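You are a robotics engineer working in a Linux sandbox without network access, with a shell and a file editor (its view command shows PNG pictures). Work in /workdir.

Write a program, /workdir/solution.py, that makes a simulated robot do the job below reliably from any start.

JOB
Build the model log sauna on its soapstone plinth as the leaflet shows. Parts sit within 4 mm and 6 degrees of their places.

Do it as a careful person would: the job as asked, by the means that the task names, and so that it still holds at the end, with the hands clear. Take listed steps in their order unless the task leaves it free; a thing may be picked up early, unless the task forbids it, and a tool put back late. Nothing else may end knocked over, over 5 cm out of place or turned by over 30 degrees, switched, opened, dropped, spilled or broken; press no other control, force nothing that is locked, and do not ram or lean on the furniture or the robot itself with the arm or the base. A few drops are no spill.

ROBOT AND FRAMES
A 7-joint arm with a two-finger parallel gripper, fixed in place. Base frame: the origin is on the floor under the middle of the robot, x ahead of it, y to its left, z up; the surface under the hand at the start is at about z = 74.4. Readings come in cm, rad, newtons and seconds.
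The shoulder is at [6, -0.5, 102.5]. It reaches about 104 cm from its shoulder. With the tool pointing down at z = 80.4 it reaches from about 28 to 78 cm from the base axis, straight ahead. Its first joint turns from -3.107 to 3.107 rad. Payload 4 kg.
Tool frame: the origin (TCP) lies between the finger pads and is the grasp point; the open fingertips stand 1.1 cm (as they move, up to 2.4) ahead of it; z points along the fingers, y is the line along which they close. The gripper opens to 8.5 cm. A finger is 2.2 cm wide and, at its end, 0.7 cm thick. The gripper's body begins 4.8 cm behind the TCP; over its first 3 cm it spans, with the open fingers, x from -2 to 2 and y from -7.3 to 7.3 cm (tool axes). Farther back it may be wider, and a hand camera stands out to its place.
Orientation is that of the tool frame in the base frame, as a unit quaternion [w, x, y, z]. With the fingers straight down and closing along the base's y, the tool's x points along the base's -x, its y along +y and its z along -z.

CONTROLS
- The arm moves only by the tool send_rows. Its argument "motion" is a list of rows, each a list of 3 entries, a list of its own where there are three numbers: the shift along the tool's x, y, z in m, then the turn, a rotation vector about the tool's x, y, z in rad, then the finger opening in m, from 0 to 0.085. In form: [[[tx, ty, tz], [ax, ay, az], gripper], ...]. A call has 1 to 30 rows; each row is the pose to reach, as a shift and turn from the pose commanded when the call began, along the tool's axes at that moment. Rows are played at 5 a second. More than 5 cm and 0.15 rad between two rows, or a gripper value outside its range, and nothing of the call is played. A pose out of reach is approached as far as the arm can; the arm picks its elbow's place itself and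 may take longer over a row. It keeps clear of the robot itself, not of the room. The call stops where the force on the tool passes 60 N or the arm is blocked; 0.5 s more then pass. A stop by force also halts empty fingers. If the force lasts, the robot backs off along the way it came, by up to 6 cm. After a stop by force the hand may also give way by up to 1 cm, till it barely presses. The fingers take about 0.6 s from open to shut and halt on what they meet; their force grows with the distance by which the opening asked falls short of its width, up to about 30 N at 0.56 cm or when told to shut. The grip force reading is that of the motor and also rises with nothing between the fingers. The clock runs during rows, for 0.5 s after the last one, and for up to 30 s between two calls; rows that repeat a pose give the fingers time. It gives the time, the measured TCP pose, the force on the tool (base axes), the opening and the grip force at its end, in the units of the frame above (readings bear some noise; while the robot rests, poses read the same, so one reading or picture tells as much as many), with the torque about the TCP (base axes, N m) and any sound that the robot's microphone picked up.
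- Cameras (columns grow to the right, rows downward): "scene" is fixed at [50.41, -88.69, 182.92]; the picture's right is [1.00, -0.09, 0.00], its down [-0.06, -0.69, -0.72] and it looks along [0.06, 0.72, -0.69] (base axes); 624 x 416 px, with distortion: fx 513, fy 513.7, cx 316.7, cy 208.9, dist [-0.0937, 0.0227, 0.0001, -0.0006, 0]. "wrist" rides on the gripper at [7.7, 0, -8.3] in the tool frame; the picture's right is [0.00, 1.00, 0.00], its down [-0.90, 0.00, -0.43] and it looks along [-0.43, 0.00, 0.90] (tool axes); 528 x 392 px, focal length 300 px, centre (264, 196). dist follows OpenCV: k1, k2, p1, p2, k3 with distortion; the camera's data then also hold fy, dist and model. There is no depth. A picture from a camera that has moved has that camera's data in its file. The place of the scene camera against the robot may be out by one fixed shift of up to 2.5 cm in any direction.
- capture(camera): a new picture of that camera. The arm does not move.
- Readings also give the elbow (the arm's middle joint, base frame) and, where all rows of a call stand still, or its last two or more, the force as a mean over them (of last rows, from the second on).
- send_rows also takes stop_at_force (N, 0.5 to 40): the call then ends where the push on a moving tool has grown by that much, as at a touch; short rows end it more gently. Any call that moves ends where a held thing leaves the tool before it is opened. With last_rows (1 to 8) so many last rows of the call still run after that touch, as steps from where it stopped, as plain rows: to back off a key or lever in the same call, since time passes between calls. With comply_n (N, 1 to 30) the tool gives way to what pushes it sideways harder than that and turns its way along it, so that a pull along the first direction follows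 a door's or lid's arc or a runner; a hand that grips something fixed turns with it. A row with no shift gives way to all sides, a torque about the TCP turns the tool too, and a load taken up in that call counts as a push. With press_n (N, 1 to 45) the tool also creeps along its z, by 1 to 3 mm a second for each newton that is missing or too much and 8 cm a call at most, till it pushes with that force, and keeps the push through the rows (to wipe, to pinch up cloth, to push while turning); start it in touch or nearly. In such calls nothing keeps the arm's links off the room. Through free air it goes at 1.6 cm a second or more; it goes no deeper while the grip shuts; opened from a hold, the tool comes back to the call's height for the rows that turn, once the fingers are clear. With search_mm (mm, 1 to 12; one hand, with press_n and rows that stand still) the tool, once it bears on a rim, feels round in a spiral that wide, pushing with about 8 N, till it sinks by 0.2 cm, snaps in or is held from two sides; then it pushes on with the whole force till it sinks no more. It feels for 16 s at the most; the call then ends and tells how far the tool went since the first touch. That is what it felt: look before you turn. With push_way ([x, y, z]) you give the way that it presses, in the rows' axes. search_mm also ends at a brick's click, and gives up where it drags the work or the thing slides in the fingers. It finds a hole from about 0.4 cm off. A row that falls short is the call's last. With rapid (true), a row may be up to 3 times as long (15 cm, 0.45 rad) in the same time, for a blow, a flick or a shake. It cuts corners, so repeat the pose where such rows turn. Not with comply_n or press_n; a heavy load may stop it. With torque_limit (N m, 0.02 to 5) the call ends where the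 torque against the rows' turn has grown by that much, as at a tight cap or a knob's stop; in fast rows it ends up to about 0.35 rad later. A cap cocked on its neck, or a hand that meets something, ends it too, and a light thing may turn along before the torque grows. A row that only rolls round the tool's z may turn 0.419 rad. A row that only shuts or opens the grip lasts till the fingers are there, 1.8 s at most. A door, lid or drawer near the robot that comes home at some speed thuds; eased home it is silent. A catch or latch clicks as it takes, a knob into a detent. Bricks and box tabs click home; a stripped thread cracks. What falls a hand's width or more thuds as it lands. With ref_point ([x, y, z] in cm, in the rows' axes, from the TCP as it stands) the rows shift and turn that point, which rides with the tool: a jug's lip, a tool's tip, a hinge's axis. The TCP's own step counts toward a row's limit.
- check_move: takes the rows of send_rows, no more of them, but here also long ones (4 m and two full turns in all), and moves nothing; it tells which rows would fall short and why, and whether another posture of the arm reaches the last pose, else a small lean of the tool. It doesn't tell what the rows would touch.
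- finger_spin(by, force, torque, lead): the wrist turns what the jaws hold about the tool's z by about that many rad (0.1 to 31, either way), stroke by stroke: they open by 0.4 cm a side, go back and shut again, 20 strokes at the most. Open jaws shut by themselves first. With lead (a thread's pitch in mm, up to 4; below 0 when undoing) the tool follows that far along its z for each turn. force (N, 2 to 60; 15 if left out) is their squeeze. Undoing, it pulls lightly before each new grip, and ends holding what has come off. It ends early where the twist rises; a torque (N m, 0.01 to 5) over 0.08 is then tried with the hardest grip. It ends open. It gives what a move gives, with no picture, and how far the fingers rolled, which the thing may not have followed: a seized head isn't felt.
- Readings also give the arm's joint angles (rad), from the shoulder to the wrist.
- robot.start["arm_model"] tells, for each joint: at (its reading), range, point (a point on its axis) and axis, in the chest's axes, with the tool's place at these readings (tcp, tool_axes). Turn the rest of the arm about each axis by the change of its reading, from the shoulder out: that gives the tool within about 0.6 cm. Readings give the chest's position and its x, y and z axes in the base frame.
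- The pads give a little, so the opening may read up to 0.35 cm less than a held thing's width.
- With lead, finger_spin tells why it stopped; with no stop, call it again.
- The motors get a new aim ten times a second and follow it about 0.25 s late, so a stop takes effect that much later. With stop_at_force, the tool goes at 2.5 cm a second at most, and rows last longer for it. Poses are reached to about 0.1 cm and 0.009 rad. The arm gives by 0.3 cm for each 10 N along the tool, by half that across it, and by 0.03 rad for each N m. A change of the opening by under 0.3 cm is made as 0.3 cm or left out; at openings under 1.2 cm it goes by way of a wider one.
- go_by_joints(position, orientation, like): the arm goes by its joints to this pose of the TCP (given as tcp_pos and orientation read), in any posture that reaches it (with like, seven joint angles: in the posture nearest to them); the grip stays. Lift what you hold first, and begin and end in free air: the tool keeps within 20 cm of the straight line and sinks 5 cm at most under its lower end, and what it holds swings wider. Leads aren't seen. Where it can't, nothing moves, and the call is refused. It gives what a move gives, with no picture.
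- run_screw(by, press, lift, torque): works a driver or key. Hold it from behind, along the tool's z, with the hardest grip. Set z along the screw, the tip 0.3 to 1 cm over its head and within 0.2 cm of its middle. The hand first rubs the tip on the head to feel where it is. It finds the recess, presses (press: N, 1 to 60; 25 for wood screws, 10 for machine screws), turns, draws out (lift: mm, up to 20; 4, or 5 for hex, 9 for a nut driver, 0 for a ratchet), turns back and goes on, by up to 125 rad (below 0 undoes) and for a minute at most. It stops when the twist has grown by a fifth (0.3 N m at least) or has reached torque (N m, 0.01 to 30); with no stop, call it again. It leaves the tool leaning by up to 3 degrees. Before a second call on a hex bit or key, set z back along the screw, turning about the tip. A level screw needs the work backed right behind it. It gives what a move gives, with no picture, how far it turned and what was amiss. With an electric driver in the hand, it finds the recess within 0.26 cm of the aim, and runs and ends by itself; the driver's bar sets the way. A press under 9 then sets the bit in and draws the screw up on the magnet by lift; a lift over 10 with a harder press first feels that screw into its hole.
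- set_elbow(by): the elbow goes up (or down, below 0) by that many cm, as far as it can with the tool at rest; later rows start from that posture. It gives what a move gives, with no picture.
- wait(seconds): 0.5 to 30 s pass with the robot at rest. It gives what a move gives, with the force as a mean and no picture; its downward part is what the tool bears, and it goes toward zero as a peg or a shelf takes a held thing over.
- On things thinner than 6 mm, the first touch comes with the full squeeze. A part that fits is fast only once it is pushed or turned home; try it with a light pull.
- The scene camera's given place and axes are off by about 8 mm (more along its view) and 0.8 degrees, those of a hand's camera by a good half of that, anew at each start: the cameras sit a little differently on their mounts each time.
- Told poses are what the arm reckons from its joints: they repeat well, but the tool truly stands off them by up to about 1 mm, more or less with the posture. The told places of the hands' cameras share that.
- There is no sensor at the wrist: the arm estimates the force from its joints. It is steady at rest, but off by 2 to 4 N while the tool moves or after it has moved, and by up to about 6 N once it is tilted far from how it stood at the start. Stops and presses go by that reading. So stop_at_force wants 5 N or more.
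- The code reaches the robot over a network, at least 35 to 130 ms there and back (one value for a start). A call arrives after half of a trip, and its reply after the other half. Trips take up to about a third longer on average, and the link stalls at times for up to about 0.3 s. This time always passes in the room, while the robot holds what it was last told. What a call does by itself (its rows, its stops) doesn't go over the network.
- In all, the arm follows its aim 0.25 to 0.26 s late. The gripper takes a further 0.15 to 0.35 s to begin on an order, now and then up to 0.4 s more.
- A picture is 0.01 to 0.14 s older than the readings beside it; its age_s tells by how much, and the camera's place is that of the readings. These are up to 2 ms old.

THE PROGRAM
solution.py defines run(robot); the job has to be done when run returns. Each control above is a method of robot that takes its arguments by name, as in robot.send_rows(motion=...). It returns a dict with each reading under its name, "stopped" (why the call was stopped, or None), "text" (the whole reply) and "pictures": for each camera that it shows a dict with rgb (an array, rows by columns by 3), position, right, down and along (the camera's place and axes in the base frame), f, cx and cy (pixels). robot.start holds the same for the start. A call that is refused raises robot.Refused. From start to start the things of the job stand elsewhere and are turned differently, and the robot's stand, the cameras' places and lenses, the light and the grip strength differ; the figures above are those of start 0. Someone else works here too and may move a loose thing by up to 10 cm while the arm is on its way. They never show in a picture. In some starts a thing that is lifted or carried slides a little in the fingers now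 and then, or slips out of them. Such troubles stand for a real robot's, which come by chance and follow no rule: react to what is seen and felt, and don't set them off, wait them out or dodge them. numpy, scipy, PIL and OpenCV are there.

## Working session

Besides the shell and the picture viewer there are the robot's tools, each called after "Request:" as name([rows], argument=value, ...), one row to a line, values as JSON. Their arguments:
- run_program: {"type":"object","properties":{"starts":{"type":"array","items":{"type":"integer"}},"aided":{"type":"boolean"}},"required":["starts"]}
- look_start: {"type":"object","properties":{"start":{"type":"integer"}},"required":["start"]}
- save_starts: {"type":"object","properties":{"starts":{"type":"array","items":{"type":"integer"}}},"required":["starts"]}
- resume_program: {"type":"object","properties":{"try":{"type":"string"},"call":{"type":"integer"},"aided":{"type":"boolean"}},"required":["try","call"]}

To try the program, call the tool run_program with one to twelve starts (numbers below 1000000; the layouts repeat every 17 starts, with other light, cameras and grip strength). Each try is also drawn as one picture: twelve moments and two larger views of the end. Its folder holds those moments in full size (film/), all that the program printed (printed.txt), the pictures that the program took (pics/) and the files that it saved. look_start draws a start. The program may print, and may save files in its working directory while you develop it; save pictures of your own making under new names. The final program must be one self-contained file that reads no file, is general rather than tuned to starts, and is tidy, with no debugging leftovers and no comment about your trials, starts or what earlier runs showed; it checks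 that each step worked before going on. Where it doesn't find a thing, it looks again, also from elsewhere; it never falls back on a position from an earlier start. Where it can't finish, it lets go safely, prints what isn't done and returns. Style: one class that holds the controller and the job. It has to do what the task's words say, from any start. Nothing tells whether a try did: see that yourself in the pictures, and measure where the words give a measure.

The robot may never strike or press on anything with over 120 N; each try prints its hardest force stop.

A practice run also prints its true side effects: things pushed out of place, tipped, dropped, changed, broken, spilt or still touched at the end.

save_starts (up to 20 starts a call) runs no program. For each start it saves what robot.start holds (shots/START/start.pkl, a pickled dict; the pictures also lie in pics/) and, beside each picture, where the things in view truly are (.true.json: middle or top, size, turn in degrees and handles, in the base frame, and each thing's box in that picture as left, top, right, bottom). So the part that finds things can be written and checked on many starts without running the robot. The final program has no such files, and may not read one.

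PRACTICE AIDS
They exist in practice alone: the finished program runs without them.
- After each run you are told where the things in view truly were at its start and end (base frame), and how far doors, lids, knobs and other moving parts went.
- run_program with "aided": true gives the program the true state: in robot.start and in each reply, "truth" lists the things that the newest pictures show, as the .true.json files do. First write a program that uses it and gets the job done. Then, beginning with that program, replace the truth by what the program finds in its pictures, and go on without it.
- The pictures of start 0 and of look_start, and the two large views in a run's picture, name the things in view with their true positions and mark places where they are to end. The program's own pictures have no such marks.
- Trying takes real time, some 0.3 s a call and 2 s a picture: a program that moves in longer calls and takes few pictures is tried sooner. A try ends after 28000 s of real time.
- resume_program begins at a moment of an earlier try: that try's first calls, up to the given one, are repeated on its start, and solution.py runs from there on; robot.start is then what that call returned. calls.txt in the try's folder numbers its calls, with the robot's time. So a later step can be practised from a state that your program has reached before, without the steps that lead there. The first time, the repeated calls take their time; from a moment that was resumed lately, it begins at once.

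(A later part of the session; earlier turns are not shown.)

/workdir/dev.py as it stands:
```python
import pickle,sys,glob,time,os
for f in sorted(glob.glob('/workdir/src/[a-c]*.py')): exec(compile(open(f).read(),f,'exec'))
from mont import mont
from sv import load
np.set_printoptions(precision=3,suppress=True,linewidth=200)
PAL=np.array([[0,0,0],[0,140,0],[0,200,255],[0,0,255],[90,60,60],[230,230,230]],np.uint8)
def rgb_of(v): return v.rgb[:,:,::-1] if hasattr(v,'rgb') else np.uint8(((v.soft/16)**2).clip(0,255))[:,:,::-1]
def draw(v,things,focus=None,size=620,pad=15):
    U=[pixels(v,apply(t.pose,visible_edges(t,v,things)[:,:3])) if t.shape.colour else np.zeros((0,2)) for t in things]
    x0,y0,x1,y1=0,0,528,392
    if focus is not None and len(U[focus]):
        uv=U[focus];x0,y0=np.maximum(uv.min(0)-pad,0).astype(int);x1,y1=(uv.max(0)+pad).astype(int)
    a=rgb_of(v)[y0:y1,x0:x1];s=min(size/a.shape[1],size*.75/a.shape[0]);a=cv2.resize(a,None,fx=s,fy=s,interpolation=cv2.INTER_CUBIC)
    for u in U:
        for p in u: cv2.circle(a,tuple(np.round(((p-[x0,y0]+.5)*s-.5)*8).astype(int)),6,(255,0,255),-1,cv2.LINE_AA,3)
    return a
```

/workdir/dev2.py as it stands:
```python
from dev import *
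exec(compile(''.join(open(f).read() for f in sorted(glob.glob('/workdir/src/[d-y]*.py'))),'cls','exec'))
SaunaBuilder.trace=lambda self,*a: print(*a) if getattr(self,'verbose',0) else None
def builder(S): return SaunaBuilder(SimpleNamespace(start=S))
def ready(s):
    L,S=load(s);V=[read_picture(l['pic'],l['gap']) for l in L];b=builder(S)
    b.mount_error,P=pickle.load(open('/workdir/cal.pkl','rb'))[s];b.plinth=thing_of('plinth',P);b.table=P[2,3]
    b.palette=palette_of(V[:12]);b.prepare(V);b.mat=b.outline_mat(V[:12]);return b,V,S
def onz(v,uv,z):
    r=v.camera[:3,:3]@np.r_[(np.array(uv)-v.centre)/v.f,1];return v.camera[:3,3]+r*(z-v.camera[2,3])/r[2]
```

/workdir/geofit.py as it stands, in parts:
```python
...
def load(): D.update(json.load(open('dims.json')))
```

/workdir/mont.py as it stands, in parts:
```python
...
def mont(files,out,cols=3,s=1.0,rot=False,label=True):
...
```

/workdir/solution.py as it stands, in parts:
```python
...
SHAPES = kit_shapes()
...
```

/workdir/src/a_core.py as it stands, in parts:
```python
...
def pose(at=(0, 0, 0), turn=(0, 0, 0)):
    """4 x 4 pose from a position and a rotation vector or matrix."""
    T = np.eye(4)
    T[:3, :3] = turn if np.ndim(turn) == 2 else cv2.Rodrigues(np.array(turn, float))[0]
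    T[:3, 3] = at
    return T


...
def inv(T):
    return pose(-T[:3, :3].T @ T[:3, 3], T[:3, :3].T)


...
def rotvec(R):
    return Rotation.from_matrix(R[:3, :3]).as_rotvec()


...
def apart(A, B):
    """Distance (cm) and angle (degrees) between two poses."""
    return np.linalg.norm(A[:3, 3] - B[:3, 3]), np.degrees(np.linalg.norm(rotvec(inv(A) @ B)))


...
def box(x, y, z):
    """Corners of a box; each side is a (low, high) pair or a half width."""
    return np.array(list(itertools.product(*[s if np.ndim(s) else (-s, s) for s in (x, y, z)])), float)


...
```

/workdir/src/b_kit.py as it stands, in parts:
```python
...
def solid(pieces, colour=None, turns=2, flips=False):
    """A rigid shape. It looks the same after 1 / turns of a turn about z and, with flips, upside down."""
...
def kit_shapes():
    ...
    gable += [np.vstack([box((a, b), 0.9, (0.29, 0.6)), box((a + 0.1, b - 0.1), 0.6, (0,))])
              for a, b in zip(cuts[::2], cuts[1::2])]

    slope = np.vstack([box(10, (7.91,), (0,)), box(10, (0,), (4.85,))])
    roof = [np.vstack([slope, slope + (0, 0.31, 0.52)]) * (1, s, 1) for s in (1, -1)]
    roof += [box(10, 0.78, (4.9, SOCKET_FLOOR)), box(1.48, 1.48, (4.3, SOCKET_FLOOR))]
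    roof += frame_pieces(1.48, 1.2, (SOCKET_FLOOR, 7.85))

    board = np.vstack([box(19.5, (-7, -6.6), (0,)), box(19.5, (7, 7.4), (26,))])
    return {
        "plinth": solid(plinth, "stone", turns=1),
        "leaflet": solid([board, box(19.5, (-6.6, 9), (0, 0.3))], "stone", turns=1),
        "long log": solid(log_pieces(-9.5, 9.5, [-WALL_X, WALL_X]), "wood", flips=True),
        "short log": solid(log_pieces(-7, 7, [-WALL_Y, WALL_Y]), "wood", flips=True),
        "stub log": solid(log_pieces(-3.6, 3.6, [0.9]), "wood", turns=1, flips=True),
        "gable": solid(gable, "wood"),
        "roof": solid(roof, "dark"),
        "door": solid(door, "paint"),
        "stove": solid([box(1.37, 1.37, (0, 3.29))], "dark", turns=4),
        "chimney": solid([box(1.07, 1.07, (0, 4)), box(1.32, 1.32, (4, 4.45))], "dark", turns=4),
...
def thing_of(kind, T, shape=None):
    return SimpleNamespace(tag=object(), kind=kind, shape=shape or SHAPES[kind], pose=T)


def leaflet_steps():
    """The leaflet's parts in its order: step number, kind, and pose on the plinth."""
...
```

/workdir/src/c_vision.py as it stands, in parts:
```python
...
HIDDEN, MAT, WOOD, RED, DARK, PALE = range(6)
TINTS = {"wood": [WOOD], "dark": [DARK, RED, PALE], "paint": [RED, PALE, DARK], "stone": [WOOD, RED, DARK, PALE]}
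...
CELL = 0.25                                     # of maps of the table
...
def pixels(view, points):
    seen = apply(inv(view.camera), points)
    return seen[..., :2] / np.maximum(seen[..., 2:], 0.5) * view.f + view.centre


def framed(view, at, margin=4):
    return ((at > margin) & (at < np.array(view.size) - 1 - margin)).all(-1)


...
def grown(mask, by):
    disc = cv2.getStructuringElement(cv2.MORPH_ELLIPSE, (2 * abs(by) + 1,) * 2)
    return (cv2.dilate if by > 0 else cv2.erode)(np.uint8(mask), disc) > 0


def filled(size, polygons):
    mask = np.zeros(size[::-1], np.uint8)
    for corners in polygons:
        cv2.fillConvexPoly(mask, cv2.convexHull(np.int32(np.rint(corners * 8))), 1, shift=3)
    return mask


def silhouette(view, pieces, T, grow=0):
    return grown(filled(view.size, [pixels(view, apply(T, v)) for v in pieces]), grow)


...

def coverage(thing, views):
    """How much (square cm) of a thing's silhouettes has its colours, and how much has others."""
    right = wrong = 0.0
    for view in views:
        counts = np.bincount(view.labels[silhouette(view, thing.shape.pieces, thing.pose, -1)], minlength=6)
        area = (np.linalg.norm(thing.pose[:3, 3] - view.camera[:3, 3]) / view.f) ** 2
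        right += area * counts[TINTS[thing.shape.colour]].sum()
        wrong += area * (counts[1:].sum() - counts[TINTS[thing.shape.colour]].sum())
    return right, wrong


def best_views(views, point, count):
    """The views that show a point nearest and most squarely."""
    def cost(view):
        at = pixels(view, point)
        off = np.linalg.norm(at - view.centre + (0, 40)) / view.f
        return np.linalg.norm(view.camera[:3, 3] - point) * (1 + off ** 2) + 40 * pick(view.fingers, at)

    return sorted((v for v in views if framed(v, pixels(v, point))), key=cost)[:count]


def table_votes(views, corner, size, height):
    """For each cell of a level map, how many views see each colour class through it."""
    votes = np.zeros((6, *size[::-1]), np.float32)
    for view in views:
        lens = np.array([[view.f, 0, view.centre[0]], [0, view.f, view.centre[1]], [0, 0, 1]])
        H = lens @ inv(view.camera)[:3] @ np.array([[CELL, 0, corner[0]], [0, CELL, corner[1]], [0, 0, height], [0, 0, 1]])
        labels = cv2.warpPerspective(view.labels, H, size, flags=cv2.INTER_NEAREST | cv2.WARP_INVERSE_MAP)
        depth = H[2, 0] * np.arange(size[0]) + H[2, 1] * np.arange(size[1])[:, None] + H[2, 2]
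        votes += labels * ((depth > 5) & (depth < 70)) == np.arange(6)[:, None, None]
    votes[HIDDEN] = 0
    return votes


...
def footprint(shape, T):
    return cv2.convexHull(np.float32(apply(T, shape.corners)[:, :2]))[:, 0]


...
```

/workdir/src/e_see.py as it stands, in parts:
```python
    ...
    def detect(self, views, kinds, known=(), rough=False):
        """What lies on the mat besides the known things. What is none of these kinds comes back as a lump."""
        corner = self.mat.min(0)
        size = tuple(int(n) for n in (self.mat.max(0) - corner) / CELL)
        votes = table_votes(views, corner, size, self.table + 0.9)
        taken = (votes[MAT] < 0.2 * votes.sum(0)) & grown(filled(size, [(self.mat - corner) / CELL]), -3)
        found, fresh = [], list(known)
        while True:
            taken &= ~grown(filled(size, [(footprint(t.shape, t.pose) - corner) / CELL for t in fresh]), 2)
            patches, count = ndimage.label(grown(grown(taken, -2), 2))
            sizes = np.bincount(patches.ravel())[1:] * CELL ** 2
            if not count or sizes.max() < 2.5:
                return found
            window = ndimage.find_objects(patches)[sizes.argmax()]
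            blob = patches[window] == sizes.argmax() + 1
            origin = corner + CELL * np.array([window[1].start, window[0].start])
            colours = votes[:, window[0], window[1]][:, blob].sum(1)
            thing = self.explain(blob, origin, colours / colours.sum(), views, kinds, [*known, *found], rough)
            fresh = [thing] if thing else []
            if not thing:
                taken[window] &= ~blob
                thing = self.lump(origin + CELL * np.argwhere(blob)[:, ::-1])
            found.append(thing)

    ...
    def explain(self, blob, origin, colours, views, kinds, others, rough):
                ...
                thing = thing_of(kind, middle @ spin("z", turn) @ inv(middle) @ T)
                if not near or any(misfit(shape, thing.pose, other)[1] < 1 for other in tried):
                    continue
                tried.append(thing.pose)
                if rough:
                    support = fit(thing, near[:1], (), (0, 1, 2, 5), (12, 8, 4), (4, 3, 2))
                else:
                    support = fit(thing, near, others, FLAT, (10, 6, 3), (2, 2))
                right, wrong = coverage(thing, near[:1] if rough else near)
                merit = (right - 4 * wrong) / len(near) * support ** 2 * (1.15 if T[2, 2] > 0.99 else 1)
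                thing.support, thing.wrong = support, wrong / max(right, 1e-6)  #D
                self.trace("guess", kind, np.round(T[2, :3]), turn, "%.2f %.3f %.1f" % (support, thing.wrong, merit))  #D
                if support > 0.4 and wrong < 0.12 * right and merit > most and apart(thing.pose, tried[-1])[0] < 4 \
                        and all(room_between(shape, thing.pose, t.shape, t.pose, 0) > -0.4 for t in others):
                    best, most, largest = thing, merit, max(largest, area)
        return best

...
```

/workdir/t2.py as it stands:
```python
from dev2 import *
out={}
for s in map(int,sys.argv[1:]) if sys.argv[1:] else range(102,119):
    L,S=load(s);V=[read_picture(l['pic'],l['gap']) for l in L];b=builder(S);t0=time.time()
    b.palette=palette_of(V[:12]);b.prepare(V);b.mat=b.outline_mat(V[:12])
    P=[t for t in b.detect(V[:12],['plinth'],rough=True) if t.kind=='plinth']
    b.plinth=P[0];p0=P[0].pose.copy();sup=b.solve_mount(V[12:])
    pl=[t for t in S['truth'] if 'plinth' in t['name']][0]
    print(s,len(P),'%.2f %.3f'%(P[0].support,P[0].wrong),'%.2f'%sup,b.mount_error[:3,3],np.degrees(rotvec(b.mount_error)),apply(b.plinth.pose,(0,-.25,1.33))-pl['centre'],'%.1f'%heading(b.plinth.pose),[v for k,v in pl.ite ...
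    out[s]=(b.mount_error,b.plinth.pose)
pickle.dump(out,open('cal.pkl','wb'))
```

View /workdir/v/m.png

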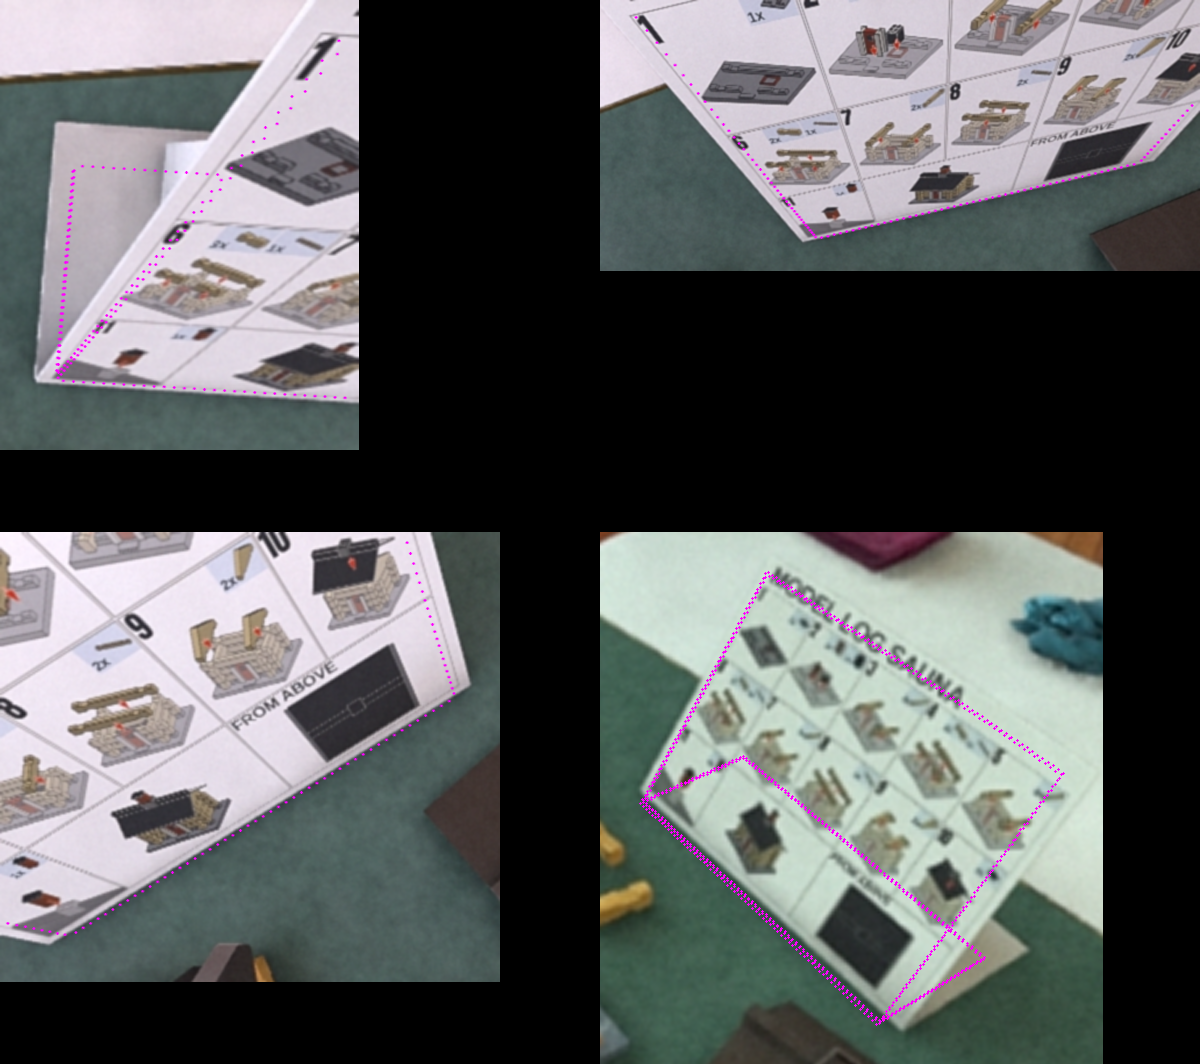

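```bash
cd /workdir && cat > t4.py <<'E'
from dev2 import *
from scipy.optimize import minimize
def mk(w,lean,d,h=28,z0=.3):
    y=-9+h*np.tan(np.radians(lean))
    return solid([np.vstack([box(w,(-9.3,-9),(z0,)),box(w,(y-.3,y),(h,))]),box(w,(-9.1,d-9.1),(0,.3))],'stone',turns=1)
SHAPES['leaflet']=mk(21,28,19)
D=[]
for s in (102,112,113,117,111):
    b,V,S=ready(s);b.verbose=0
    P=[t for t in b.detect(V[:12],['leaflet'],[b.plinth]) if t.kind=='leaflet']
    print(s,[(p.support,p.wrong) for p in P])
    if P: D.append((P[0],V[:12]))
def cost(x):
    sh=mk(*x);c=0
    for t,V in D:
        t2=thing_of('leaflet',t.pose,sh);c-=fit(t2,V,(),FLAT,(8,4,3),())
    return c/len(D)
x=np.array([21,28,19,28.,.3])
for it in range(2):
  for i,st in enumerate((.15,1,.3,.6,.2)):
    c=[(cost(x+np.eye(5)[i]*st*k),k) for k in range(-3,4)];x[i]+=st*min(c)[1];print(x,np.round([a for a,_ in c],3))
E
python3 t4.py
```

```text
102 [(np.float64(0.5713691954506176), np.float64(0.0025299571870290435))]
112 [(np.float64(0.8614890061665413), np.float64(0.0027009614145503593))]
113 [(np.float64(0.42040149745393973), np.float64(0.013250859316695665))]
117 [(np.float64(0.792780642714644), np.float64(0.005023554222507564))]
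111 [(np.float64(0.5477608960900603), np.float64(0.0038133978918226262))]
[21.15 28.   19.   28.    0.3 ] [-0.59  -0.588 -0.585 -0.685 -0.757 -0.661 -0.614]
[21.15 30.   19.   28.    0.3 ] [-0.706 -0.719 -0.734 -0.757 -0.8   -0.835 -0.77 ]
[21.15 30.   19.3  28.    0.3 ] [-0.826 -0.83  -0.828 -0.835 -0.847 -0.845 -0.828]
[21.15 30.   19.3  29.2   0.3 ] [-0.84  -0.845 -0.846 -0.847 -0.848 -0.855 -0.855]
[21.15 30.   19.3  29.2   0.3 ] [-0.732 -0.769 -0.83  -0.855 -0.831 -0.844 -0.845]
[21.15 30.   19.3  29.2   0.3 ] [-0.667 -0.661 -0.743 -0.855 -0.748 -0.675 -0.654]
[21.15 30.   19.3  29.2   0.3 ] [-0.746 -0.767 -0.802 -0.855 -0.789 -0.759 -0.739]
[21.15 30.   19.3  29.2   0.3 ] [-0.835 -0.833 -0.842 -0.855 -0.848 -0.832 -0.827]
[21.15 30.   19.3  30.4   0.3 ] [-0.846 -0.847 -0.848 -0.855 -0.855 -0.856 -0.854]
[21.15 30.   19.3  30.4   0.3 ] [-0.735 -0.772 -0.832 -0.856 -0.832 -0.841 -0.839]
```

```bash
cd /workdir && python3 - <<'E'
s=open('src/b_kit.py').read()
s=s.replace("board = np.vstack([box(19.5, (-7, -6.6), (0,)), box(19.5, (7, 7.4), (26,))])","board = np.vstack([box(21.15, (-9.3, -9), (0.3,)), box(21.15, (7.6, 7.9), (29.3,))])")
s=s.replace("box(19.5, (-6.6, 9), (0, 0.3))","box(21.15, (-9.1, 10.2), (0, 0.3))")
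open('src/b_kit.py','w').write(s)
E
cat > t5.py <<'E'
from dev2 import *
from collections import Counter
need=Counter(k for _,k,_ in leaflet_steps());need['leaflet']=1
out=pickle.load(open('det.pkl','rb')) if os.path.exists('det.pkl') else {}
for s in map(int,sys.argv[1:]) if sys.argv[1:] else range(102,119):
    b,V,S=ready(s);t0=time.time();b.verbose=len(sys.argv)==2
    F=b.detect(V,[k for k in SHAPES if k!='plinth'],[b.plinth])
    c=Counter(t.kind for t in F);err=[]
    for t in S['truth']:
        if t['name'].endswith(' log'):
            err.append(min([np.linalg.norm(f.pose[:2,3]-t['centre'][:2]) for f in F if f.kind==t['name']]+[99]))
    G=[t for t in F if t.kind!='lump']
    print(s,'miss',dict(need-c),'extra',dict(c-need),'tipped',[t.kind for t in F if t.pose[2,2]<.99],'err %.2f'%max(err),'minsup %.2f %s'%min((t.support,t.kind) for t in G),'wrong %.3f %s'%max((t.wrong,t.kind) for t in G),[(t.pose[:2,3].round(),t.shape.high.round(1)) for t in F if t.kind=='lump'],'%.0fs'%(time.time()-t0))
    out[s]=[(t.kind,t.pose) for t in G]
pickle.dump(out,open('det.pkl','wb'))
E
python3 t5.py
```

```text
102 miss {'short log': 1} extra {'stub log': 1, 'lump': 1} tipped [] err 7.22 minsup 0.49 long log wrong 0.100 chimney [(array([33., 30.]), array([1.4, 3.4, 3.5]))] 10s
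103 miss {'stove': 1, 'door': 1, 'short log': 5, 'long log': 4} extra {'lump': 14, 'stub log': 1, 'chimney': 1} tipped ['chimney'] err 99.00 minsup 0.40 stub log wrong 0.088 stub log [(array([78., 69.]), array([ 1.1, 16. ,  2.6])), (array([52., 82.]), array([1.3, 9.9, 3.1])), (array([35., 59.]), array([1.2, 9.6, 2.9])), (array([20., 60.]), array([1.2, 7.2, 2.8])), (array([30., 45.]), array([1.1, 7.1, 2.5])), (array([14., 59.]), array([1.1, 7.3, 2.5])), (array([10., 55.]), array([1.1, 7.4, 2.5])), (array([24., 40.]), array([1. , 7.1, 2.5])), (array([24., 63.]), array([1.2, 5.8, 2.9])), (array([39., 65.]), array([0.9, 5.6, 2.5])), (array([55., 51.]), array([3.8, 1.2, 2.8])), (array([98., 44.]), array([1.4, 3.4, 3.3])), (array([89., 56.]), array([0.6, 1.3, 2.5])), (array([71.,  7.]), array([0.8, 1.1, 2.5]))] 10s
104 miss {'short log': 1, 'chimney': 1} extra {'stub log': 1, 'lump': 3} tipped [] err 9.14 minsup 0.44 stub log wrong 0.075 short log [(array([16., 47.]), array([1.4, 3.5, 3.4])), (array([71., 21.]), array([1.6, 1.7, 3.9])), (array([100.,  42.]), array([1.1, 2.4, 2.7]))] 11s
105 miss {'short log': 6, 'stub log': 3, 'long log': 4, 'gable': 2, 'roof': 1} extra {'lump': 19} tipped ['stove'] err 99.00 minsup 0.46 door wrong 0.069 stub log [(array([81., 12.]), array([ 8.1, 10.1, 20.7])), (array([26., 63.]), array([1.4, 9.5, 3.3])), (array([23., 60.]), array([1.4, 9.6, 3.4])), (array([40., 50.]), array([1.6, 7.1, 3.9])), (array([69., 78.]), array([1.9, 7.8, 4.6])), (array([66., 24.]), array([7.2, 1.6, 4. ])), (array([25., 35.]), array([1.5, 7.4, 3.6])), (array([34., 80.]), array([ 1.1, 10. ,  2.6])), (array([36., 66.]), array([1.3, 9.6, 3. ])), (array([13., 56.]), array([1.2, 7.3, 2.8])), (array([71., -1.]), array([1.2, 7.1, 2.8])), (array([15., 60.]), array([1.2, 7.2, 2.8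])), (array([11., 50.]), array([1.2, 7.1, 2.7])), (array([37., 29.]), array([1.3, 4. , 3.2])), (array([51., 54.]), array([1.5, 3.8, 3.6])), (array([26., 68.]), array([1.4, 3.7, 3.3])), (array([25., 45.]), array([1.2, 4.8, 2.8])), (array([47., 16.]), array([1.3, 1.7, 3.2])), (array([30., 39.]), array([0.9, 2.2, 2.5]))] 11s
106 miss {'short log': 3, 'gable': 1} extra {'lump': 5, 'stub log': 1} tipped [] err 18.46 minsup 0.57 door wrong 0.117 stub log [(array([86., 54.]), array([ 1.3, 18.8,  3.2])), (array([ 84., -19.]), array([1.4, 7.4, 3.4])), (array([39., 17.]), array([1.3, 7.3, 3.2])), (array([25., 38.]), array([7.3, 1.2, 3. ])), (array([33., 53.]), array([1.3, 3.4, 3.2]))] 12s
107 miss {'short log': 2, 'gable': 1} extra {'stub log': 4, 'lump': 3} tipped [] err 11.01 minsup 0.41 stub log wrong 0.098 stub log [(array([72., 74.]), array([1.3, 6.5, 3.2])), (array([28., 49.]), array([1.2, 3.2, 2.8])), (array([66.,  9.]), array([1.3, 3.3, 3.1]))] 11s
108 miss {'gable': 1} extra {'lump': 2} tipped [] err 0.11 minsup 0.71 stub log wrong 0.089 gable [(array([75., 68.]), array([ 2.1, 13.1,  5.3])), (array([44., 17.]), array([1.6, 7.3, 3.9]))] 10s
109 miss {'short log': 2, 'long log': 1} extra {'stub log': 2, 'lump': 4} tipped [] err 9.09 minsup 0.50 short log wrong 0.119 long log [(array([14., 54.]), array([1.3, 7.2, 3.2])), (array([18., 57.]), array([1.3, 7.2, 3.2])), (array([35., 68.]), array([1.3, 1.7, 3.2])), (array([72., 73.]), array([0.7, 2.4, 2.5]))] 12s
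110 miss {'short log': 1} extra {'stub log': 1, 'lump': 1} tipped [] err 7.04 minsup 0.41 stub log wrong 0.116 stub log [(array([17., 41.]), array([1.1, 3.4, 2.6]))] 10s
111 miss {} extra {'door': 2} tipped ['door', 'door'] err 0.18 minsup 0.50 door wrong 0.027 long log [] 10s
112 miss {'short log': 1} extra {'lump': 1} tipped [] err 14.38 minsup 0.76 long log wrong 0.119 short log [(array([29., 35.]), array([1.3, 7.3, 3.1]))] 9s
113 miss {'long log': 1} extra {'lump': 2, 'stub log': 1} tipped [] err 5.27 minsup 0.45 stub log wrong 0.110 short log [(array([61., 73.]), array([ 2.6, 13.4,  6.4])), (array([ 8., 45.]), array([1.4, 7.4, 3.4]))] 10s
114 miss {'long log': 2} extra {'door': 1, 'lump': 3, 'short log': 1, 'stove': 1} tipped ['door'] err 7.75 minsup 0.54 short log wrong 0.111 short log [(array([69., 76.]), array([ 2.1, 12.2,  5.1])), (array([26., 63.]), array([1.4, 9.6, 3.4])), (array([18., 65.]), array([1.1, 2.2, 2.7]))] 11s
115 miss {'short log': 2, 'stub log': 1, 'long log': 2} extra {'roof': 1, 'lump': 5, 'gable': 1} tipped ['roof'] err 20.81 minsup 0.44 gable wrong 0.114 gable [(array([34., 63.]), array([1.5, 9.8, 3.6])), (array([36., 67.]), array([1.3, 9.7, 3.2])), (array([59., 10.]), array([1.4, 7.4, 3.5])), (array([40., 45.]), array([1.2, 4. , 3. ])), (array([90., 51.]), array([1. , 4.5, 2.5]))] 11s
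116 miss {'short log': 3, 'long log': 2, 'gable': 2} extra {'lump': 9} tipped [] err 27.54 minsup 0.41 roof wrong 0.075 stove [(array([32., 60.]), array([1.4, 9.8, 3.4])), (array([41., 66.]), array([1.2, 9.7, 2.9])), (array([54., 10.]), array([1.6, 7.3, 3.8])), (array([65., 12.]), array([1.3, 7.4, 3.2])), (array([25., 38.]), array([1.3, 7.5, 3.1])), (array([14., 52.]), array([1.3, 7.3, 3.1])), (array([42., 77.]), array([3.8, 1.4, 3.3])), (array([30., 41.]), array([1. , 3.3, 2.5])), (array([101.,  42.]), array([1.3, 2.9, 3.2]))] 12s
117 miss {'short log': 1, 'gable': 1} extra {'lump': 3, 'door': 1} tipped ['door'] err 6.92 minsup 0.45 stove wrong 0.093 short log [(array([68., 75.]), array([ 2.6, 12.7,  6.4])), (array([15., 44.]), array([1.4, 7.4, 3.4])), (array([51., 14.]), array([1.5, 5.8, 3.7]))] 12s
118 miss {'chimney': 1} extra {'roof': 1, 'lump': 2} tipped ['roof'] err 0.18 minsup 0.44 short log wrong 0.098 stub log [(array([74., 27.]), array([1.6, 1.5, 3.6])), (array([88., 54.]), array([0.7, 1.4, 2.5]))] 12s
```

```bash
cd /workdir && python3 t5.py 105 | grep -E "long log|roof" | head -14; cat > t6.py <<'E'
from dev2 import *
ims=[]
for s,i in ((105,3),(103,2),(109,3)):
    b,V,S=ready(s);print(b.palette)
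    F=[thing_of(k,T) for k,T in pickle.load(open('det.pkl','rb'))[s]]
    ims+=[rgb_of(V[i]),PAL[V[i].labels]]
mont(ims,'v/m.png',2,1.2)
E
python3 t6.py
```

```text
guess roof [0. 0. 1.] 0 0.40 0.018 67.6
guess roof [0. 0. 1.] 90 0.13 0.159 2.4
guess roof [-0.  0. -1.] 0 0.10 0.250 -0.0
guess roof [-0.  0. -1.] 90 0.10 0.273 -0.2
guess roof [ 0.  1. -1.] 0 0.24 0.075 9.3
guess roof [ 0.  1. -1.] 180 0.17 0.068 4.9
guess roof [1. 0. 0.] 0 0.04 0.567 -0.2
guess roof [1. 0. 0.] 180 0.10 0.647 -1.7
guess long log [0. 1. 0.] 0 0.33 0.353 -2.2
guess long log [0. 0. 1.] 0 0.38 0.230 0.7
guess long log [0. 1. 0.] 0 0.36 0.308 -1.4
guess long log [0. 0. 1.] 0 0.42 0.177 3.0
guess long log [0. 1. 0.] 0 0.26 0.365 -1.3
guess long log [0. 0. 1.] 0 0.21 0.378 -1.0
(array([ 0.427, -0.355, -0.213], dtype=float32), array([0.002, 0.007, 0.024], dtype=float32))
(array([ 0.373, -0.262, -0.037], dtype=float32), array([0.017, 0.031, 0.123], dtype=float32))
(array([ 0.373, -0.287, -0.114], dtype=float32), array([ 0.114, -0.068,  0.025], dtype=float32))
```

View /workdir/v/m.png

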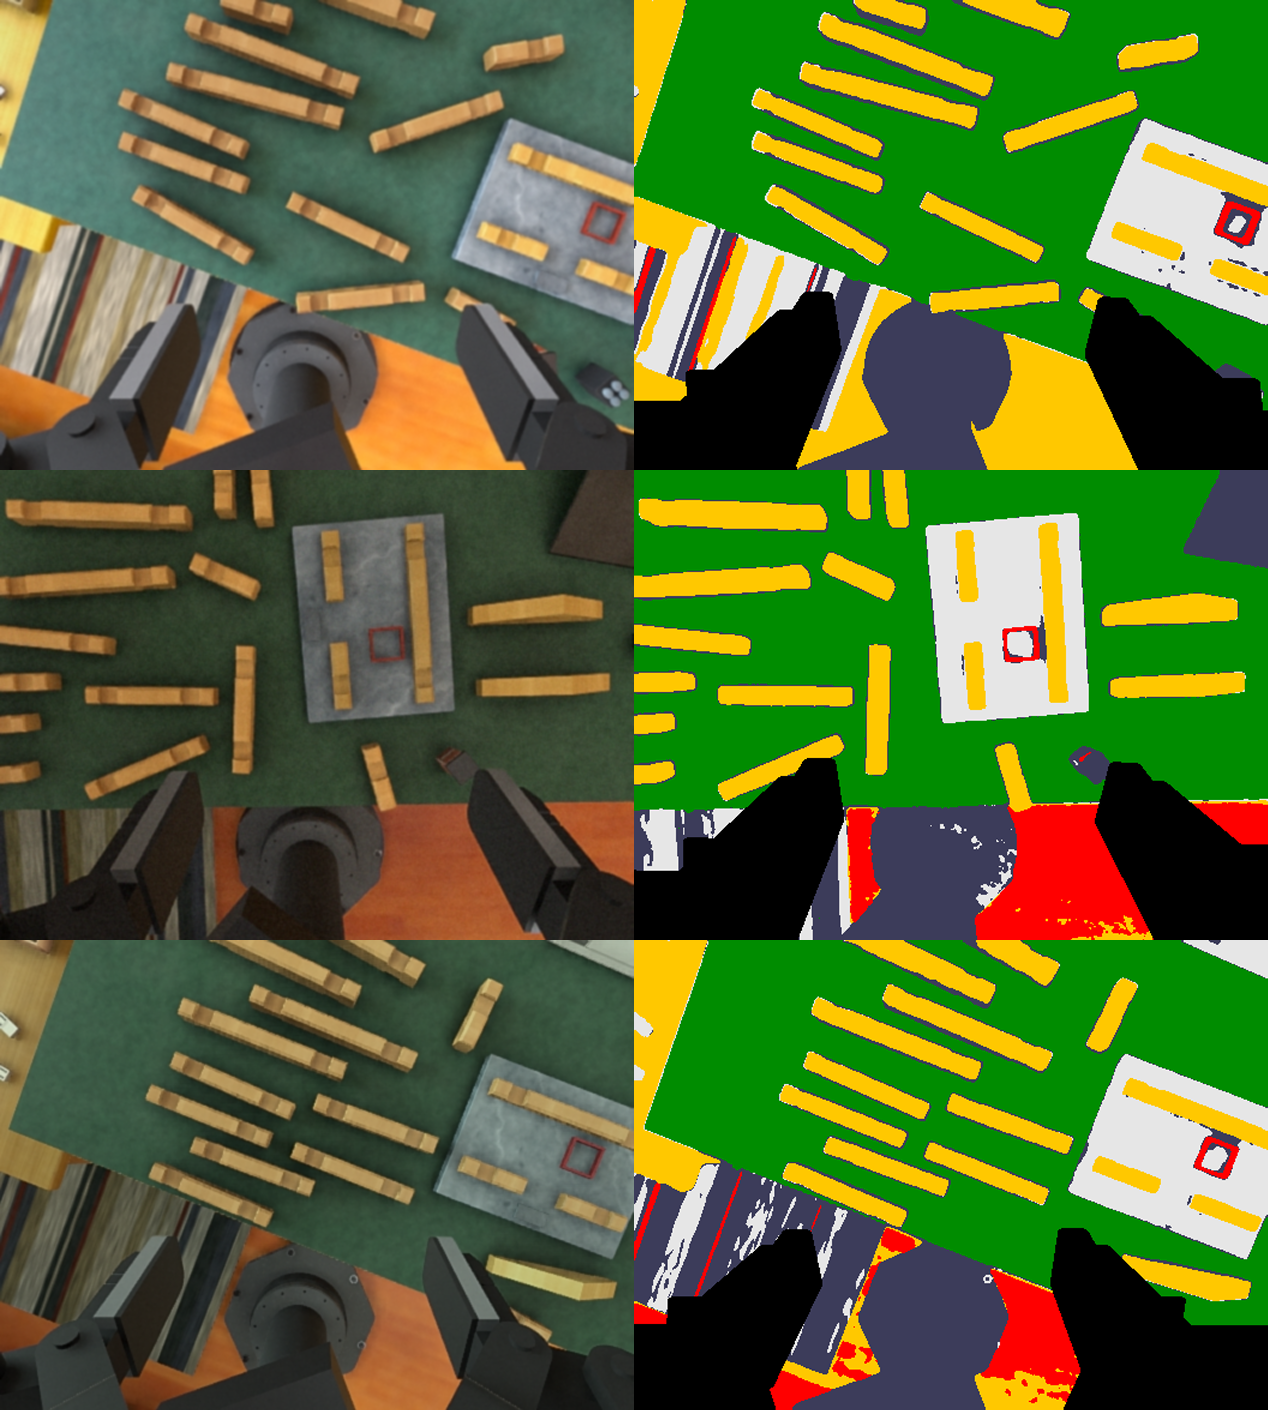

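```bash
cd /workdir && cat > t7.py <<'E'
from dev2 import *
ims=[]
for s in (105,103,111):
    b,V,S=ready(s);L,_=load(s)
    for i,v in enumerate(V):
        if not framed(v,pixels(v,b.plinth.pose[:3,3])): continue
        t=thing_of('plinth',b.plinth.pose);sup=fit(t,[v],(),FREE,(8,4),(3,2,2));D=inv(b.plinth.pose)@t.pose
        print(s,i,'%.2f'%sup,D[:3,3],np.degrees(rotvec(D)).round(2),L[i]['pic']['age_s'])
E
python3 t7.py; head -12 runs/006_start105/calls.txt | cut -c1-200
```

```text
105 1 0.64 [-0.24  -0.414 -0.211] [-0.12 -0.59 -0.21] 0.091
105 2 0.71 [-0.092  0.002  0.208] [-0.41 -0.07 -0.05] 0.095
105 3 0.75 [-0.244  0.498  0.406] [-0.03 -0.14 -0.1 ] 0.123
105 7 0.75 [0.512 0.474 0.272] [-0.13 -1.11 -0.31] 0.11
105 8 0.83 [0.508 0.028 0.186] [-0.02 -0.68 -0.07] 0.113
105 9 0.74 [ 0.439 -0.58  -0.056] [-0.42 -0.42  0.07] 0.116
105 12 0.70 [-0.029 -0.006  0.035] [-0.51 -0.23 -0.15] 0.094
105 13 0.84 [0.001 0.01  0.005] [0.31 0.06 0.  ] 0.091
105 14 0.80 [-0.016 -0.026  0.051] [-0.17  0.04  0.07] 0.121
105 15 0.78 [-0.    -0.005 -0.006] [ 0.32 -0.    0.01] 0.116
105 16 0.73 [ 0.016  0.013 -0.026] [-0.04  0.2   0.02] 0.113
103 1 0.68 [ 0.475 -0.277 -0.147] [ 0.18 -0.44 -0.07] 0.022
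103 2 0.74 [-0.072 -0.084  0.144] [ 0.32 -0.64 -0.19] 0.04
103 3 0.80 [-0.68  -0.121  0.243] [ 0.46 -0.11 -0.24] 0.038
103 7 0.71 [-0.683  0.577  0.368] [ 1.16  0.02 -0.08] 0.033
103 8 0.78 [-0.096  0.608  0.203] [ 0.12 -0.14 -0.19] 0.019
103 9 0.74 [0.473 0.52  0.172] [-0.21  0.4  -0.39] 0.038
103 10 0.94 [ 1.046 -0.111 -0.102] [-2.28 -0.38 -0.34] 0.023
103 12 0.79 [ 0.01  -0.007  0.029] [ 0.15 -0.23 -0.11] 0.023
103 13 0.77 [-0.01  -0.002  0.024] [-0.14  0.02  0.06] 0.036
103 14 0.80 [-0.006 -0.042  0.029] [-0.05 -0.39  0.  ] 0.049
103 15 0.88 [ 0.009 -0.037 -0.037] [-0.2   0.18 -0.08] 0.047
103 16 0.83 [ 0.015  0.034 -0.001] [ 0.   -0.31 -0.03] 0.04
111 1 0.77 [-0.064 -0.186 -0.036] [-0.42 -0.35 -0.08] 0.023
111 2 0.87 [-0.064 -0.042  0.107] [-0.58  0.22 -0.01] 0.05
111 3 0.80 [-0.104  0.117  0.153] [-0.28  0.06 -0.01] 0.021
111 7 0.89 [ 0.19   0.07  -0.019] [-0.32  0.2  -0.24] 0.048
111 8 0.88 [0.135 0.013 0.113] [-0.11 -0.09 -0.05] 0.051
111 9 0.83 [ 0.146 -0.217 -0.031] [-0.45 -0.53  0.13] 0.02
111 12 0.84 [-0.015 -0.01  -0.006] [-0.37 -0.01 -0.03] 0.028
111 13 0.94 [-0.006  0.002 -0.005] [ 0.07 -0.01 -0.01] 0.026
111 14 0.91 [-0.014 -0.017  0.037] [-0.19  0.09  0.07] 0.025
111 15 0.90 [0.002 0.    0.007] [0.06 0.01 0.01] 0.048
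111 16 0.82 [ 0.02   0.002 -0.026] [-0.07 -0.04 -0.02] 0.046
1 1.2 s send_rows
2 7.8 s send_rows
3 9.4 s send_rows
4 9.6 s capture
5 12.5 s go_by_joints
6 12.6 s capture
7 15.1 s send_rows
8 15.2 s capture
9 17.6 s send_rows
10 17.7 s capture
11 20.1 s send_rows
12 20.3 s capture
```

```bash
cd /workdir && sed -i 's/sup=b.solve_mount(V\[12:\])/sup=b.solve_mount(best_views(V,b.plinth.pose[:3,3],12))/' t2.py && python3 t2.py && python3 t7.py | head -11 && python3 t5.py | cut -c1-330
```

```text
102 1 0.79 0.000 0.81 [ 0.058 -0.194 -0.326] [ 0.103 -0.034 -0.326] [-0.015 -0.008  0.   ] -51.5 [-51.0] 0.9s
103 1 0.74 0.000 0.74 [-0.503  0.109  0.494] [-0.198 -0.307  0.536] [-0.102  0.002 -0.146] -135.5 [-136.0] 0.9s
104 1 0.83 0.000 0.80 [-0.11   0.361 -0.565] [-0.393  0.352 -0.006] [-0.018  0.062 -0.096] -54.9 [-55.0] 1.0s
105 1 0.72 0.000 0.73 [-0.383 -0.074  0.136] [-0.185 -0.049  0.071] [ 0.097 -0.008  0.066] -42.5 [-42.0] 0.9s
106 1 0.83 0.000 0.80 [ 0.092  0.204 -0.151] [ 0.54   0.208 -0.135] [-0.012  0.01  -0.078] -50.4 [-50.0] 1.0s
107 1 0.81 0.000 0.84 [ 0.16  -0.102 -0.002] [ 0.395  0.143 -0.092] [-0.062 -0.004 -0.017] -45.2 [-45.0] 1.0s
108 1 0.78 0.000 0.80 [-0.299 -0.126 -0.511] [0.467 0.244 0.2  ] [-0.009 -0.048 -0.016] 43.3 [43.0] 0.9s
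109 1 0.89 0.000 0.85 [ 0.586  0.082 -0.696] [ 0.237 -0.353 -0.179] [-0.026 -0.067 -0.062] -41.3 [-41.0] 1.0s
110 1 0.85 0.000 0.85 [-0.176 -0.042 -0.942] [-0.01   0.     0.427] [-0.153  0.041  0.023] -52.9 [-53.0] 1.0s
111 1 0.88 0.000 0.86 [-0.073  0.007  0.026] [-0.073 -0.23  -0.051] [ 0.034 -0.047 -0.054] -48.3 [-48.0] 1.0s
112 1 0.90 0.000 0.90 [-0.11  -0.154  0.517] [-0.41  -0.063 -0.522] [-0.029 -0.016 -0.006] -43.5 [-43.0] 0.9s
113 1 0.87 0.000 0.86 [ 0.377  0.223 -0.105] [ 0.193 -0.099 -0.111] [-0.054 -0.004 -0.025] 33.0 [33.0] 1.0s
114 1 0.82 0.000 0.86 [-0.282 -0.199  0.329] [-0.247 -0.187  0.153] [-0.082 -0.012 -0.046] -39.4 [-39.0] 0.9s
115 1 0.69 0.000 0.72 [-0.051  0.047 -0.407] [ 0.627  0.254 -0.151] [-0.095  0.045 -0.083] -49.8 [-50.0] 0.9s
116 1 0.77 0.000 0.75 [-0.076 -0.366 -0.046] [-0.212 -0.334  0.14 ] [-0.03   0.009  0.033] -48.0 [-48.0] 1.0s
117 1 0.71 0.000 0.74 [-0.062  0.166 -0.384] [ 0.289 -0.184 -0.069] [ 0.02   0.001 -0.008] -38.2 [-38.0] 0.9s
118 1 0.72 0.000 0.76 [-0.081 -0.366  0.164] [0.058 0.124 0.028] [-0.     0.039 -0.085] -45.2 [-45.0] 0.9s
105 1 0.64 [-0.021  0.004 -0.045] [ 0.14 -0.23 -0.1 ] 0.091
105 2 0.72 [-0.049 -0.052  0.201] [-0.3   0.32  0.03] 0.095
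105 3 0.75 [-0.15  -0.065  0.214] [-0.09  0.25 -0.01] 0.123
105 7 0.75 [-0.051  0.028  0.123] [-0.1  -0.64 -0.21] 0.11
105 8 0.83 [-0.045  0.097  0.15 ] [ 0.11 -0.27  0.01] 0.113
105 9 0.74 [ 0.048 -0.007  0.033] [-0.15 -0.08  0.13] 0.116
105 12 0.70 [-0.053  0.011  0.047] [-0.35  0.19 -0.03] 0.094
105 13 0.84 [0.009 0.019 0.015] [0.39 0.11 0.02] 0.091
105 14 0.80 [-0.016 -0.025  0.061] [-0.05  0.31  0.12] 0.121
105 15 0.78 [ 0.017 -0.014  0.001] [ 0.05 -0.11  0.06] 0.116
105 16 0.73 [ 0.02   0.008 -0.017] [-0.1   0.13  0.03] 0.113
102 miss {'short log': 1} extra {'stub log': 2, 'lump': 1} tipped [] err 7.10 minsup 0.65 stub log wrong 0.117 short log [(array([33., 30.]), array([1.4, 3.5, 3.3]))] 11s
103 miss {} extra {'lump': 1} tipped [] err 0.13 minsup 0.58 stub log wrong 0.036 chimney [(array([99., 43.]), array([0.9, 1.1, 2.5]))] 9s
104 miss {'chimney': 1} extra {'stub log': 1, 'lump': 2} tipped [] err 0.11 minsup 0.63 stub log wrong 0.120 short log [(array([100.,  42.]), array([1.2, 2.7, 2.9])), (array([71., 21.]), array([1.6, 1.7, 3.9]))] 12s
105 miss {'short log': 1, 'stub log': 2, 'long log': 2} extra {'lump': 7, 'chimney': 1} tipped ['chimney'] err 28.89 minsup 0.53 short log wrong 0.119 short log [(array([26., 63.]), array([1.6, 9.8, 3.8])), (array([25., 35.]), array([1.5, 7.4, 3.6])), (array([27., 43.]), array([1.3, 7.4, 3.2])), (array([26., 68.]), array([1.4, 4
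106 miss {'short log': 2, 'gable': 1} extra {'lump': 4, 'stub log': 1} tipped [] err 15.84 minsup 0.66 stove wrong 0.113 short log [(array([84., 56.]), array([ 1.4, 16.7,  3.2])), (array([ 84., -19.]), array([1.4, 7.4, 3.4])), (array([39., 16.]), array([1.3, 7.3, 3.2])), (array([22., 36.]), array([3.4, 1.2, 3. ]))] 12s
107 miss {'short log': 2} extra {'stub log': 3, 'lump': 2} tipped [] err 11.03 minsup 0.67 stub log wrong 0.118 gable [(array([72., 74.]), array([1.2, 6.1, 2.8])), (array([28., 50.]), array([1.2, 3.3, 3. ]))] 12s
108 miss {'gable': 1} extra {'door': 1, 'lump': 2} tipped ['door'] err 0.11 minsup 0.72 short log wrong 0.088 gable [(array([78., 65.]), array([1.7, 9.6, 4.1])), (array([44., 17.]), array([1.6, 7.3, 3.9]))] 12s
109 miss {'long log': 1} extra {'stub log': 1, 'lump': 3} tipped [] err 7.53 minsup 0.57 stub log wrong 0.120 short log [(array([17., 52.]), array([1.3, 3.4, 3.1])), (array([40., 62.]), array([1.3, 2.3, 3. ])), (array([72., 73.]), array([0.8, 2.8, 2.5]))] 13s
110 miss {} extra {} tipped [] err 0.19 minsup 0.75 short log wrong 0.041 short log [] 10s
111 miss {} extra {'door': 1, 'lump': 1} tipped [] err 0.06 minsup 0.50 door wrong 0.024 short log [(array([80., 66.]), array([1. , 3.9, 2.5]))] 10s
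112 miss {'short log': 1} extra {'lump': 1} tipped [] err 14.37 minsup 0.78 long log wrong 0.113 short log [(array([29., 35.]), array([1.3, 7.4, 3.2]))] 10s
113 miss {'short log': 1} extra {'lump': 2} tipped [] err 4.01 minsup 0.73 short log wrong 0.111 short log [(array([61., 73.]), array([ 2.5, 13.2,  6.3])), (array([ 8., 45.]), array([1.4, 7.4, 3.4]))] 11s
114 miss {'long log': 2} extra {'lump': 2, 'stub log': 3, 'stove': 1} tipped ['stove'] err 7.64 minsup 0.58 stub log wrong 0.119 stub log [(array([72., 73.]), array([ 2.2, 16. ,  5.4])), (array([24., 60.]), array([1.4, 9.7, 3.3]))] 13s
115 miss {'short log': 1} extra {'door': 1, 'lump': 1, 'gable': 1} tipped ['door'] err 20.87 minsup 0.52 stub log wrong 0.042 stove [(array([86., 56.]), array([ 2. , 11.9,  4.8]))] 12s
116 miss {'short log': 1, 'gable': 1} extra {'lump': 3, 'stub log': 1} tipped [] err 7.68 minsup 0.45 long log wrong 0.036 gable [(array([54., 10.]), array([1.4, 7.3, 3.4])), (array([30., 41.]), array([1.2, 3.5, 3. ])), (array([101.,  41.]), array([1. , 1.9, 2.5]))] 14s
117 miss {'short log': 1, 'gable': 1} extra {'lump': 4, 'chimney': 1} tipped ['chimney'] err 6.93 minsup 0.51 long log wrong 0.095 short log [(array([68., 75.]), array([ 2.7, 12.8,  6.7])), (array([15., 44.]), array([1.4, 7.4, 3.4])), (array([51., 15.]), array([1.4, 5.8, 3.4])), (array([92., 56.]), array([1.1, 1.6, 2.5]))] 12s
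118 miss {} extra {'lump': 1} tipped [] err 0.17 minsup 0.63 long log wrong 0.106 stub log [(array([83., 61.]), array([1.8, 9.9, 4.4]))] 12s
```

```bash
cd /workdir && python3 - <<'E'
s=open('src/c_vision.py').read()
old=s[s.index("def coverage("):s.index("def best_views")]
new='''def coverage(thing, views):
    """How much (square cm) of a thing's silhouettes falls on each colour class."""
    areas = np.zeros(6)
    for view in views:
        counts = np.bincount(view.labels[silhouette(view, thing.shape.pieces, thing.pose, -1)], minlength=6)
        areas += counts * (np.linalg.norm(thing.pose[:3, 3] - view.camera[:3, 3]) / view.f) ** 2
    areas[HIDDEN] = 1e-6
    return areas


def colours_match(thing, areas):
    return areas[MAT] < 0.07 * areas.sum() and areas[TINTS[thing.shape.colour]].sum() > 0.5 * areas.sum()


'''
s=s.replace(old,new)
s=s.replace('''def table_votes(views, corner, size, height):
    """For each cell of a level map, how many views see each colour class through it."""''','''def table_votes(views, corner, size, height, screens=()):
    """For each cell of a level map, how many views see each colour class through it and past the screens."""''')
s=s.replace('''        labels = cv2.warpPerspective(view.labels, H,''','''        labels = view.labels.copy()
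        for thing in screens:
            labels[silhouette(view, thing.shape.pieces, thing.pose, 4) & (labels != MAT)] = HIDDEN
        labels = cv2.warpPerspective(labels, H,''')
open('src/c_vision.py','w').write(s)
s=open('src/e_see.py').read()
old=s[s.index("        votes = table_votes(views, corner, size, self.table + 0.9)"):s.index("            patches, count = ndimage.label(grown(grown(taken")]
new='''        open_cells = grown(filled(size, [(self.mat - corner) / CELL]), -3)
        found, fresh, votes = [], list(known), None
        while True:
            if votes is None or any(t.shape.high[2] > 7 for t in fresh):
                votes = table_votes(views, corner, size, self.table + 0.9, [*known, *found])
            open_cells &= ~grown(filled(size, [(footprint(t.shape, t.pose) - corner) / CELL for t in fresh]), 2)
            taken = open_cells & (votes[MAT] < 0.2 * votes.sum(0))
'''
s=s.replace(old,new).replace("taken[window] &= ~blob","open_cells[window] &= ~blob")
old=s[s.index("                right, wrong = coverage"):s.index("                        and all(room_between")]
new='''                areas = coverage(thing, near[:1] if rough else near)
                merit = (areas[TINTS[shape.colour]].sum() - 4 * areas[MAT]) / len(near) * support ** 2
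                merit *= 1.15 if T[2, 2] > 0.99 else 1
                thing.support, thing.wrong = support, areas[MAT] / areas.sum()  #D
                self.trace("guess", kind, T[:2, 3].round(), np.round(T[2, :3]), turn, "%.2f %.3f %.1f" % (support, thing.wrong, merit), areas.round())  #D
                if support > 0.4 and colours_match(thing, areas) and merit > most and apart(thing.pose, tried[-1])[0] < 4 \\
'''
s=s.replace(old,new)
open('src/e_see.py','w').write(s)
E
python3 t5.py | cut -c1-300
```

```text
102 miss {} extra {} tipped [] err 0.13 minsup 0.74 long log wrong 0.012 stove [] 10s
103 miss {} extra {} tipped [] err 0.13 minsup 0.58 stub log wrong 0.027 stove [] 10s
104 miss {} extra {} tipped [] err 0.11 minsup 0.63 stub log wrong 0.010 stove [] 11s
105 miss {} extra {} tipped [] err 0.16 minsup 0.63 stove wrong 0.017 stove [] 12s
106 miss {} extra {} tipped [] err 0.10 minsup 0.66 stove wrong 0.025 stove [] 10s
107 miss {} extra {} tipped [] err 0.10 minsup 0.80 stub log wrong 0.010 stove [] 10s
108 miss {} extra {} tipped [] err 0.11 minsup 0.72 short log wrong 0.026 stove [] 11s
109 miss {} extra {} tipped [] err 0.10 minsup 0.76 short log wrong 0.019 stove [] 11s
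110 miss {} extra {} tipped [] err 0.19 minsup 0.75 short log wrong 0.007 gable [] 9s
111 miss {} extra {} tipped [] err 0.06 minsup 0.77 short log wrong 0.006 stove [] 10s
112 miss {} extra {} tipped [] err 0.11 minsup 0.78 long log wrong 0.013 stove [] 10s
113 miss {} extra {} tipped [] err 0.13 minsup 0.73 short log wrong 0.026 long log [] 10s
114 miss {} extra {} tipped [] err 0.15 minsup 0.79 short log wrong 0.014 stove [] 10s
115 miss {'short log': 1} extra {'gable': 1} tipped [] err 20.87 minsup 0.52 stub log wrong 0.024 stove [] 10s
116 miss {} extra {} tipped [] err 0.14 minsup 0.45 long log wrong 0.010 stove [] 12s
117 miss {'gable': 2} extra {'lump': 2} tipped [] err 0.16 minsup 0.51 long log wrong 0.021 short log [(array([51., 15.]), array([1.4, 5.8, 3.4])), (array([54.,  4.]), array([1.5, 5.7, 3.6]))] 12s
118 miss {} extra {} tipped [] err 0.17 minsup 0.63 long log wrong 0.021 stove [] 12s
```

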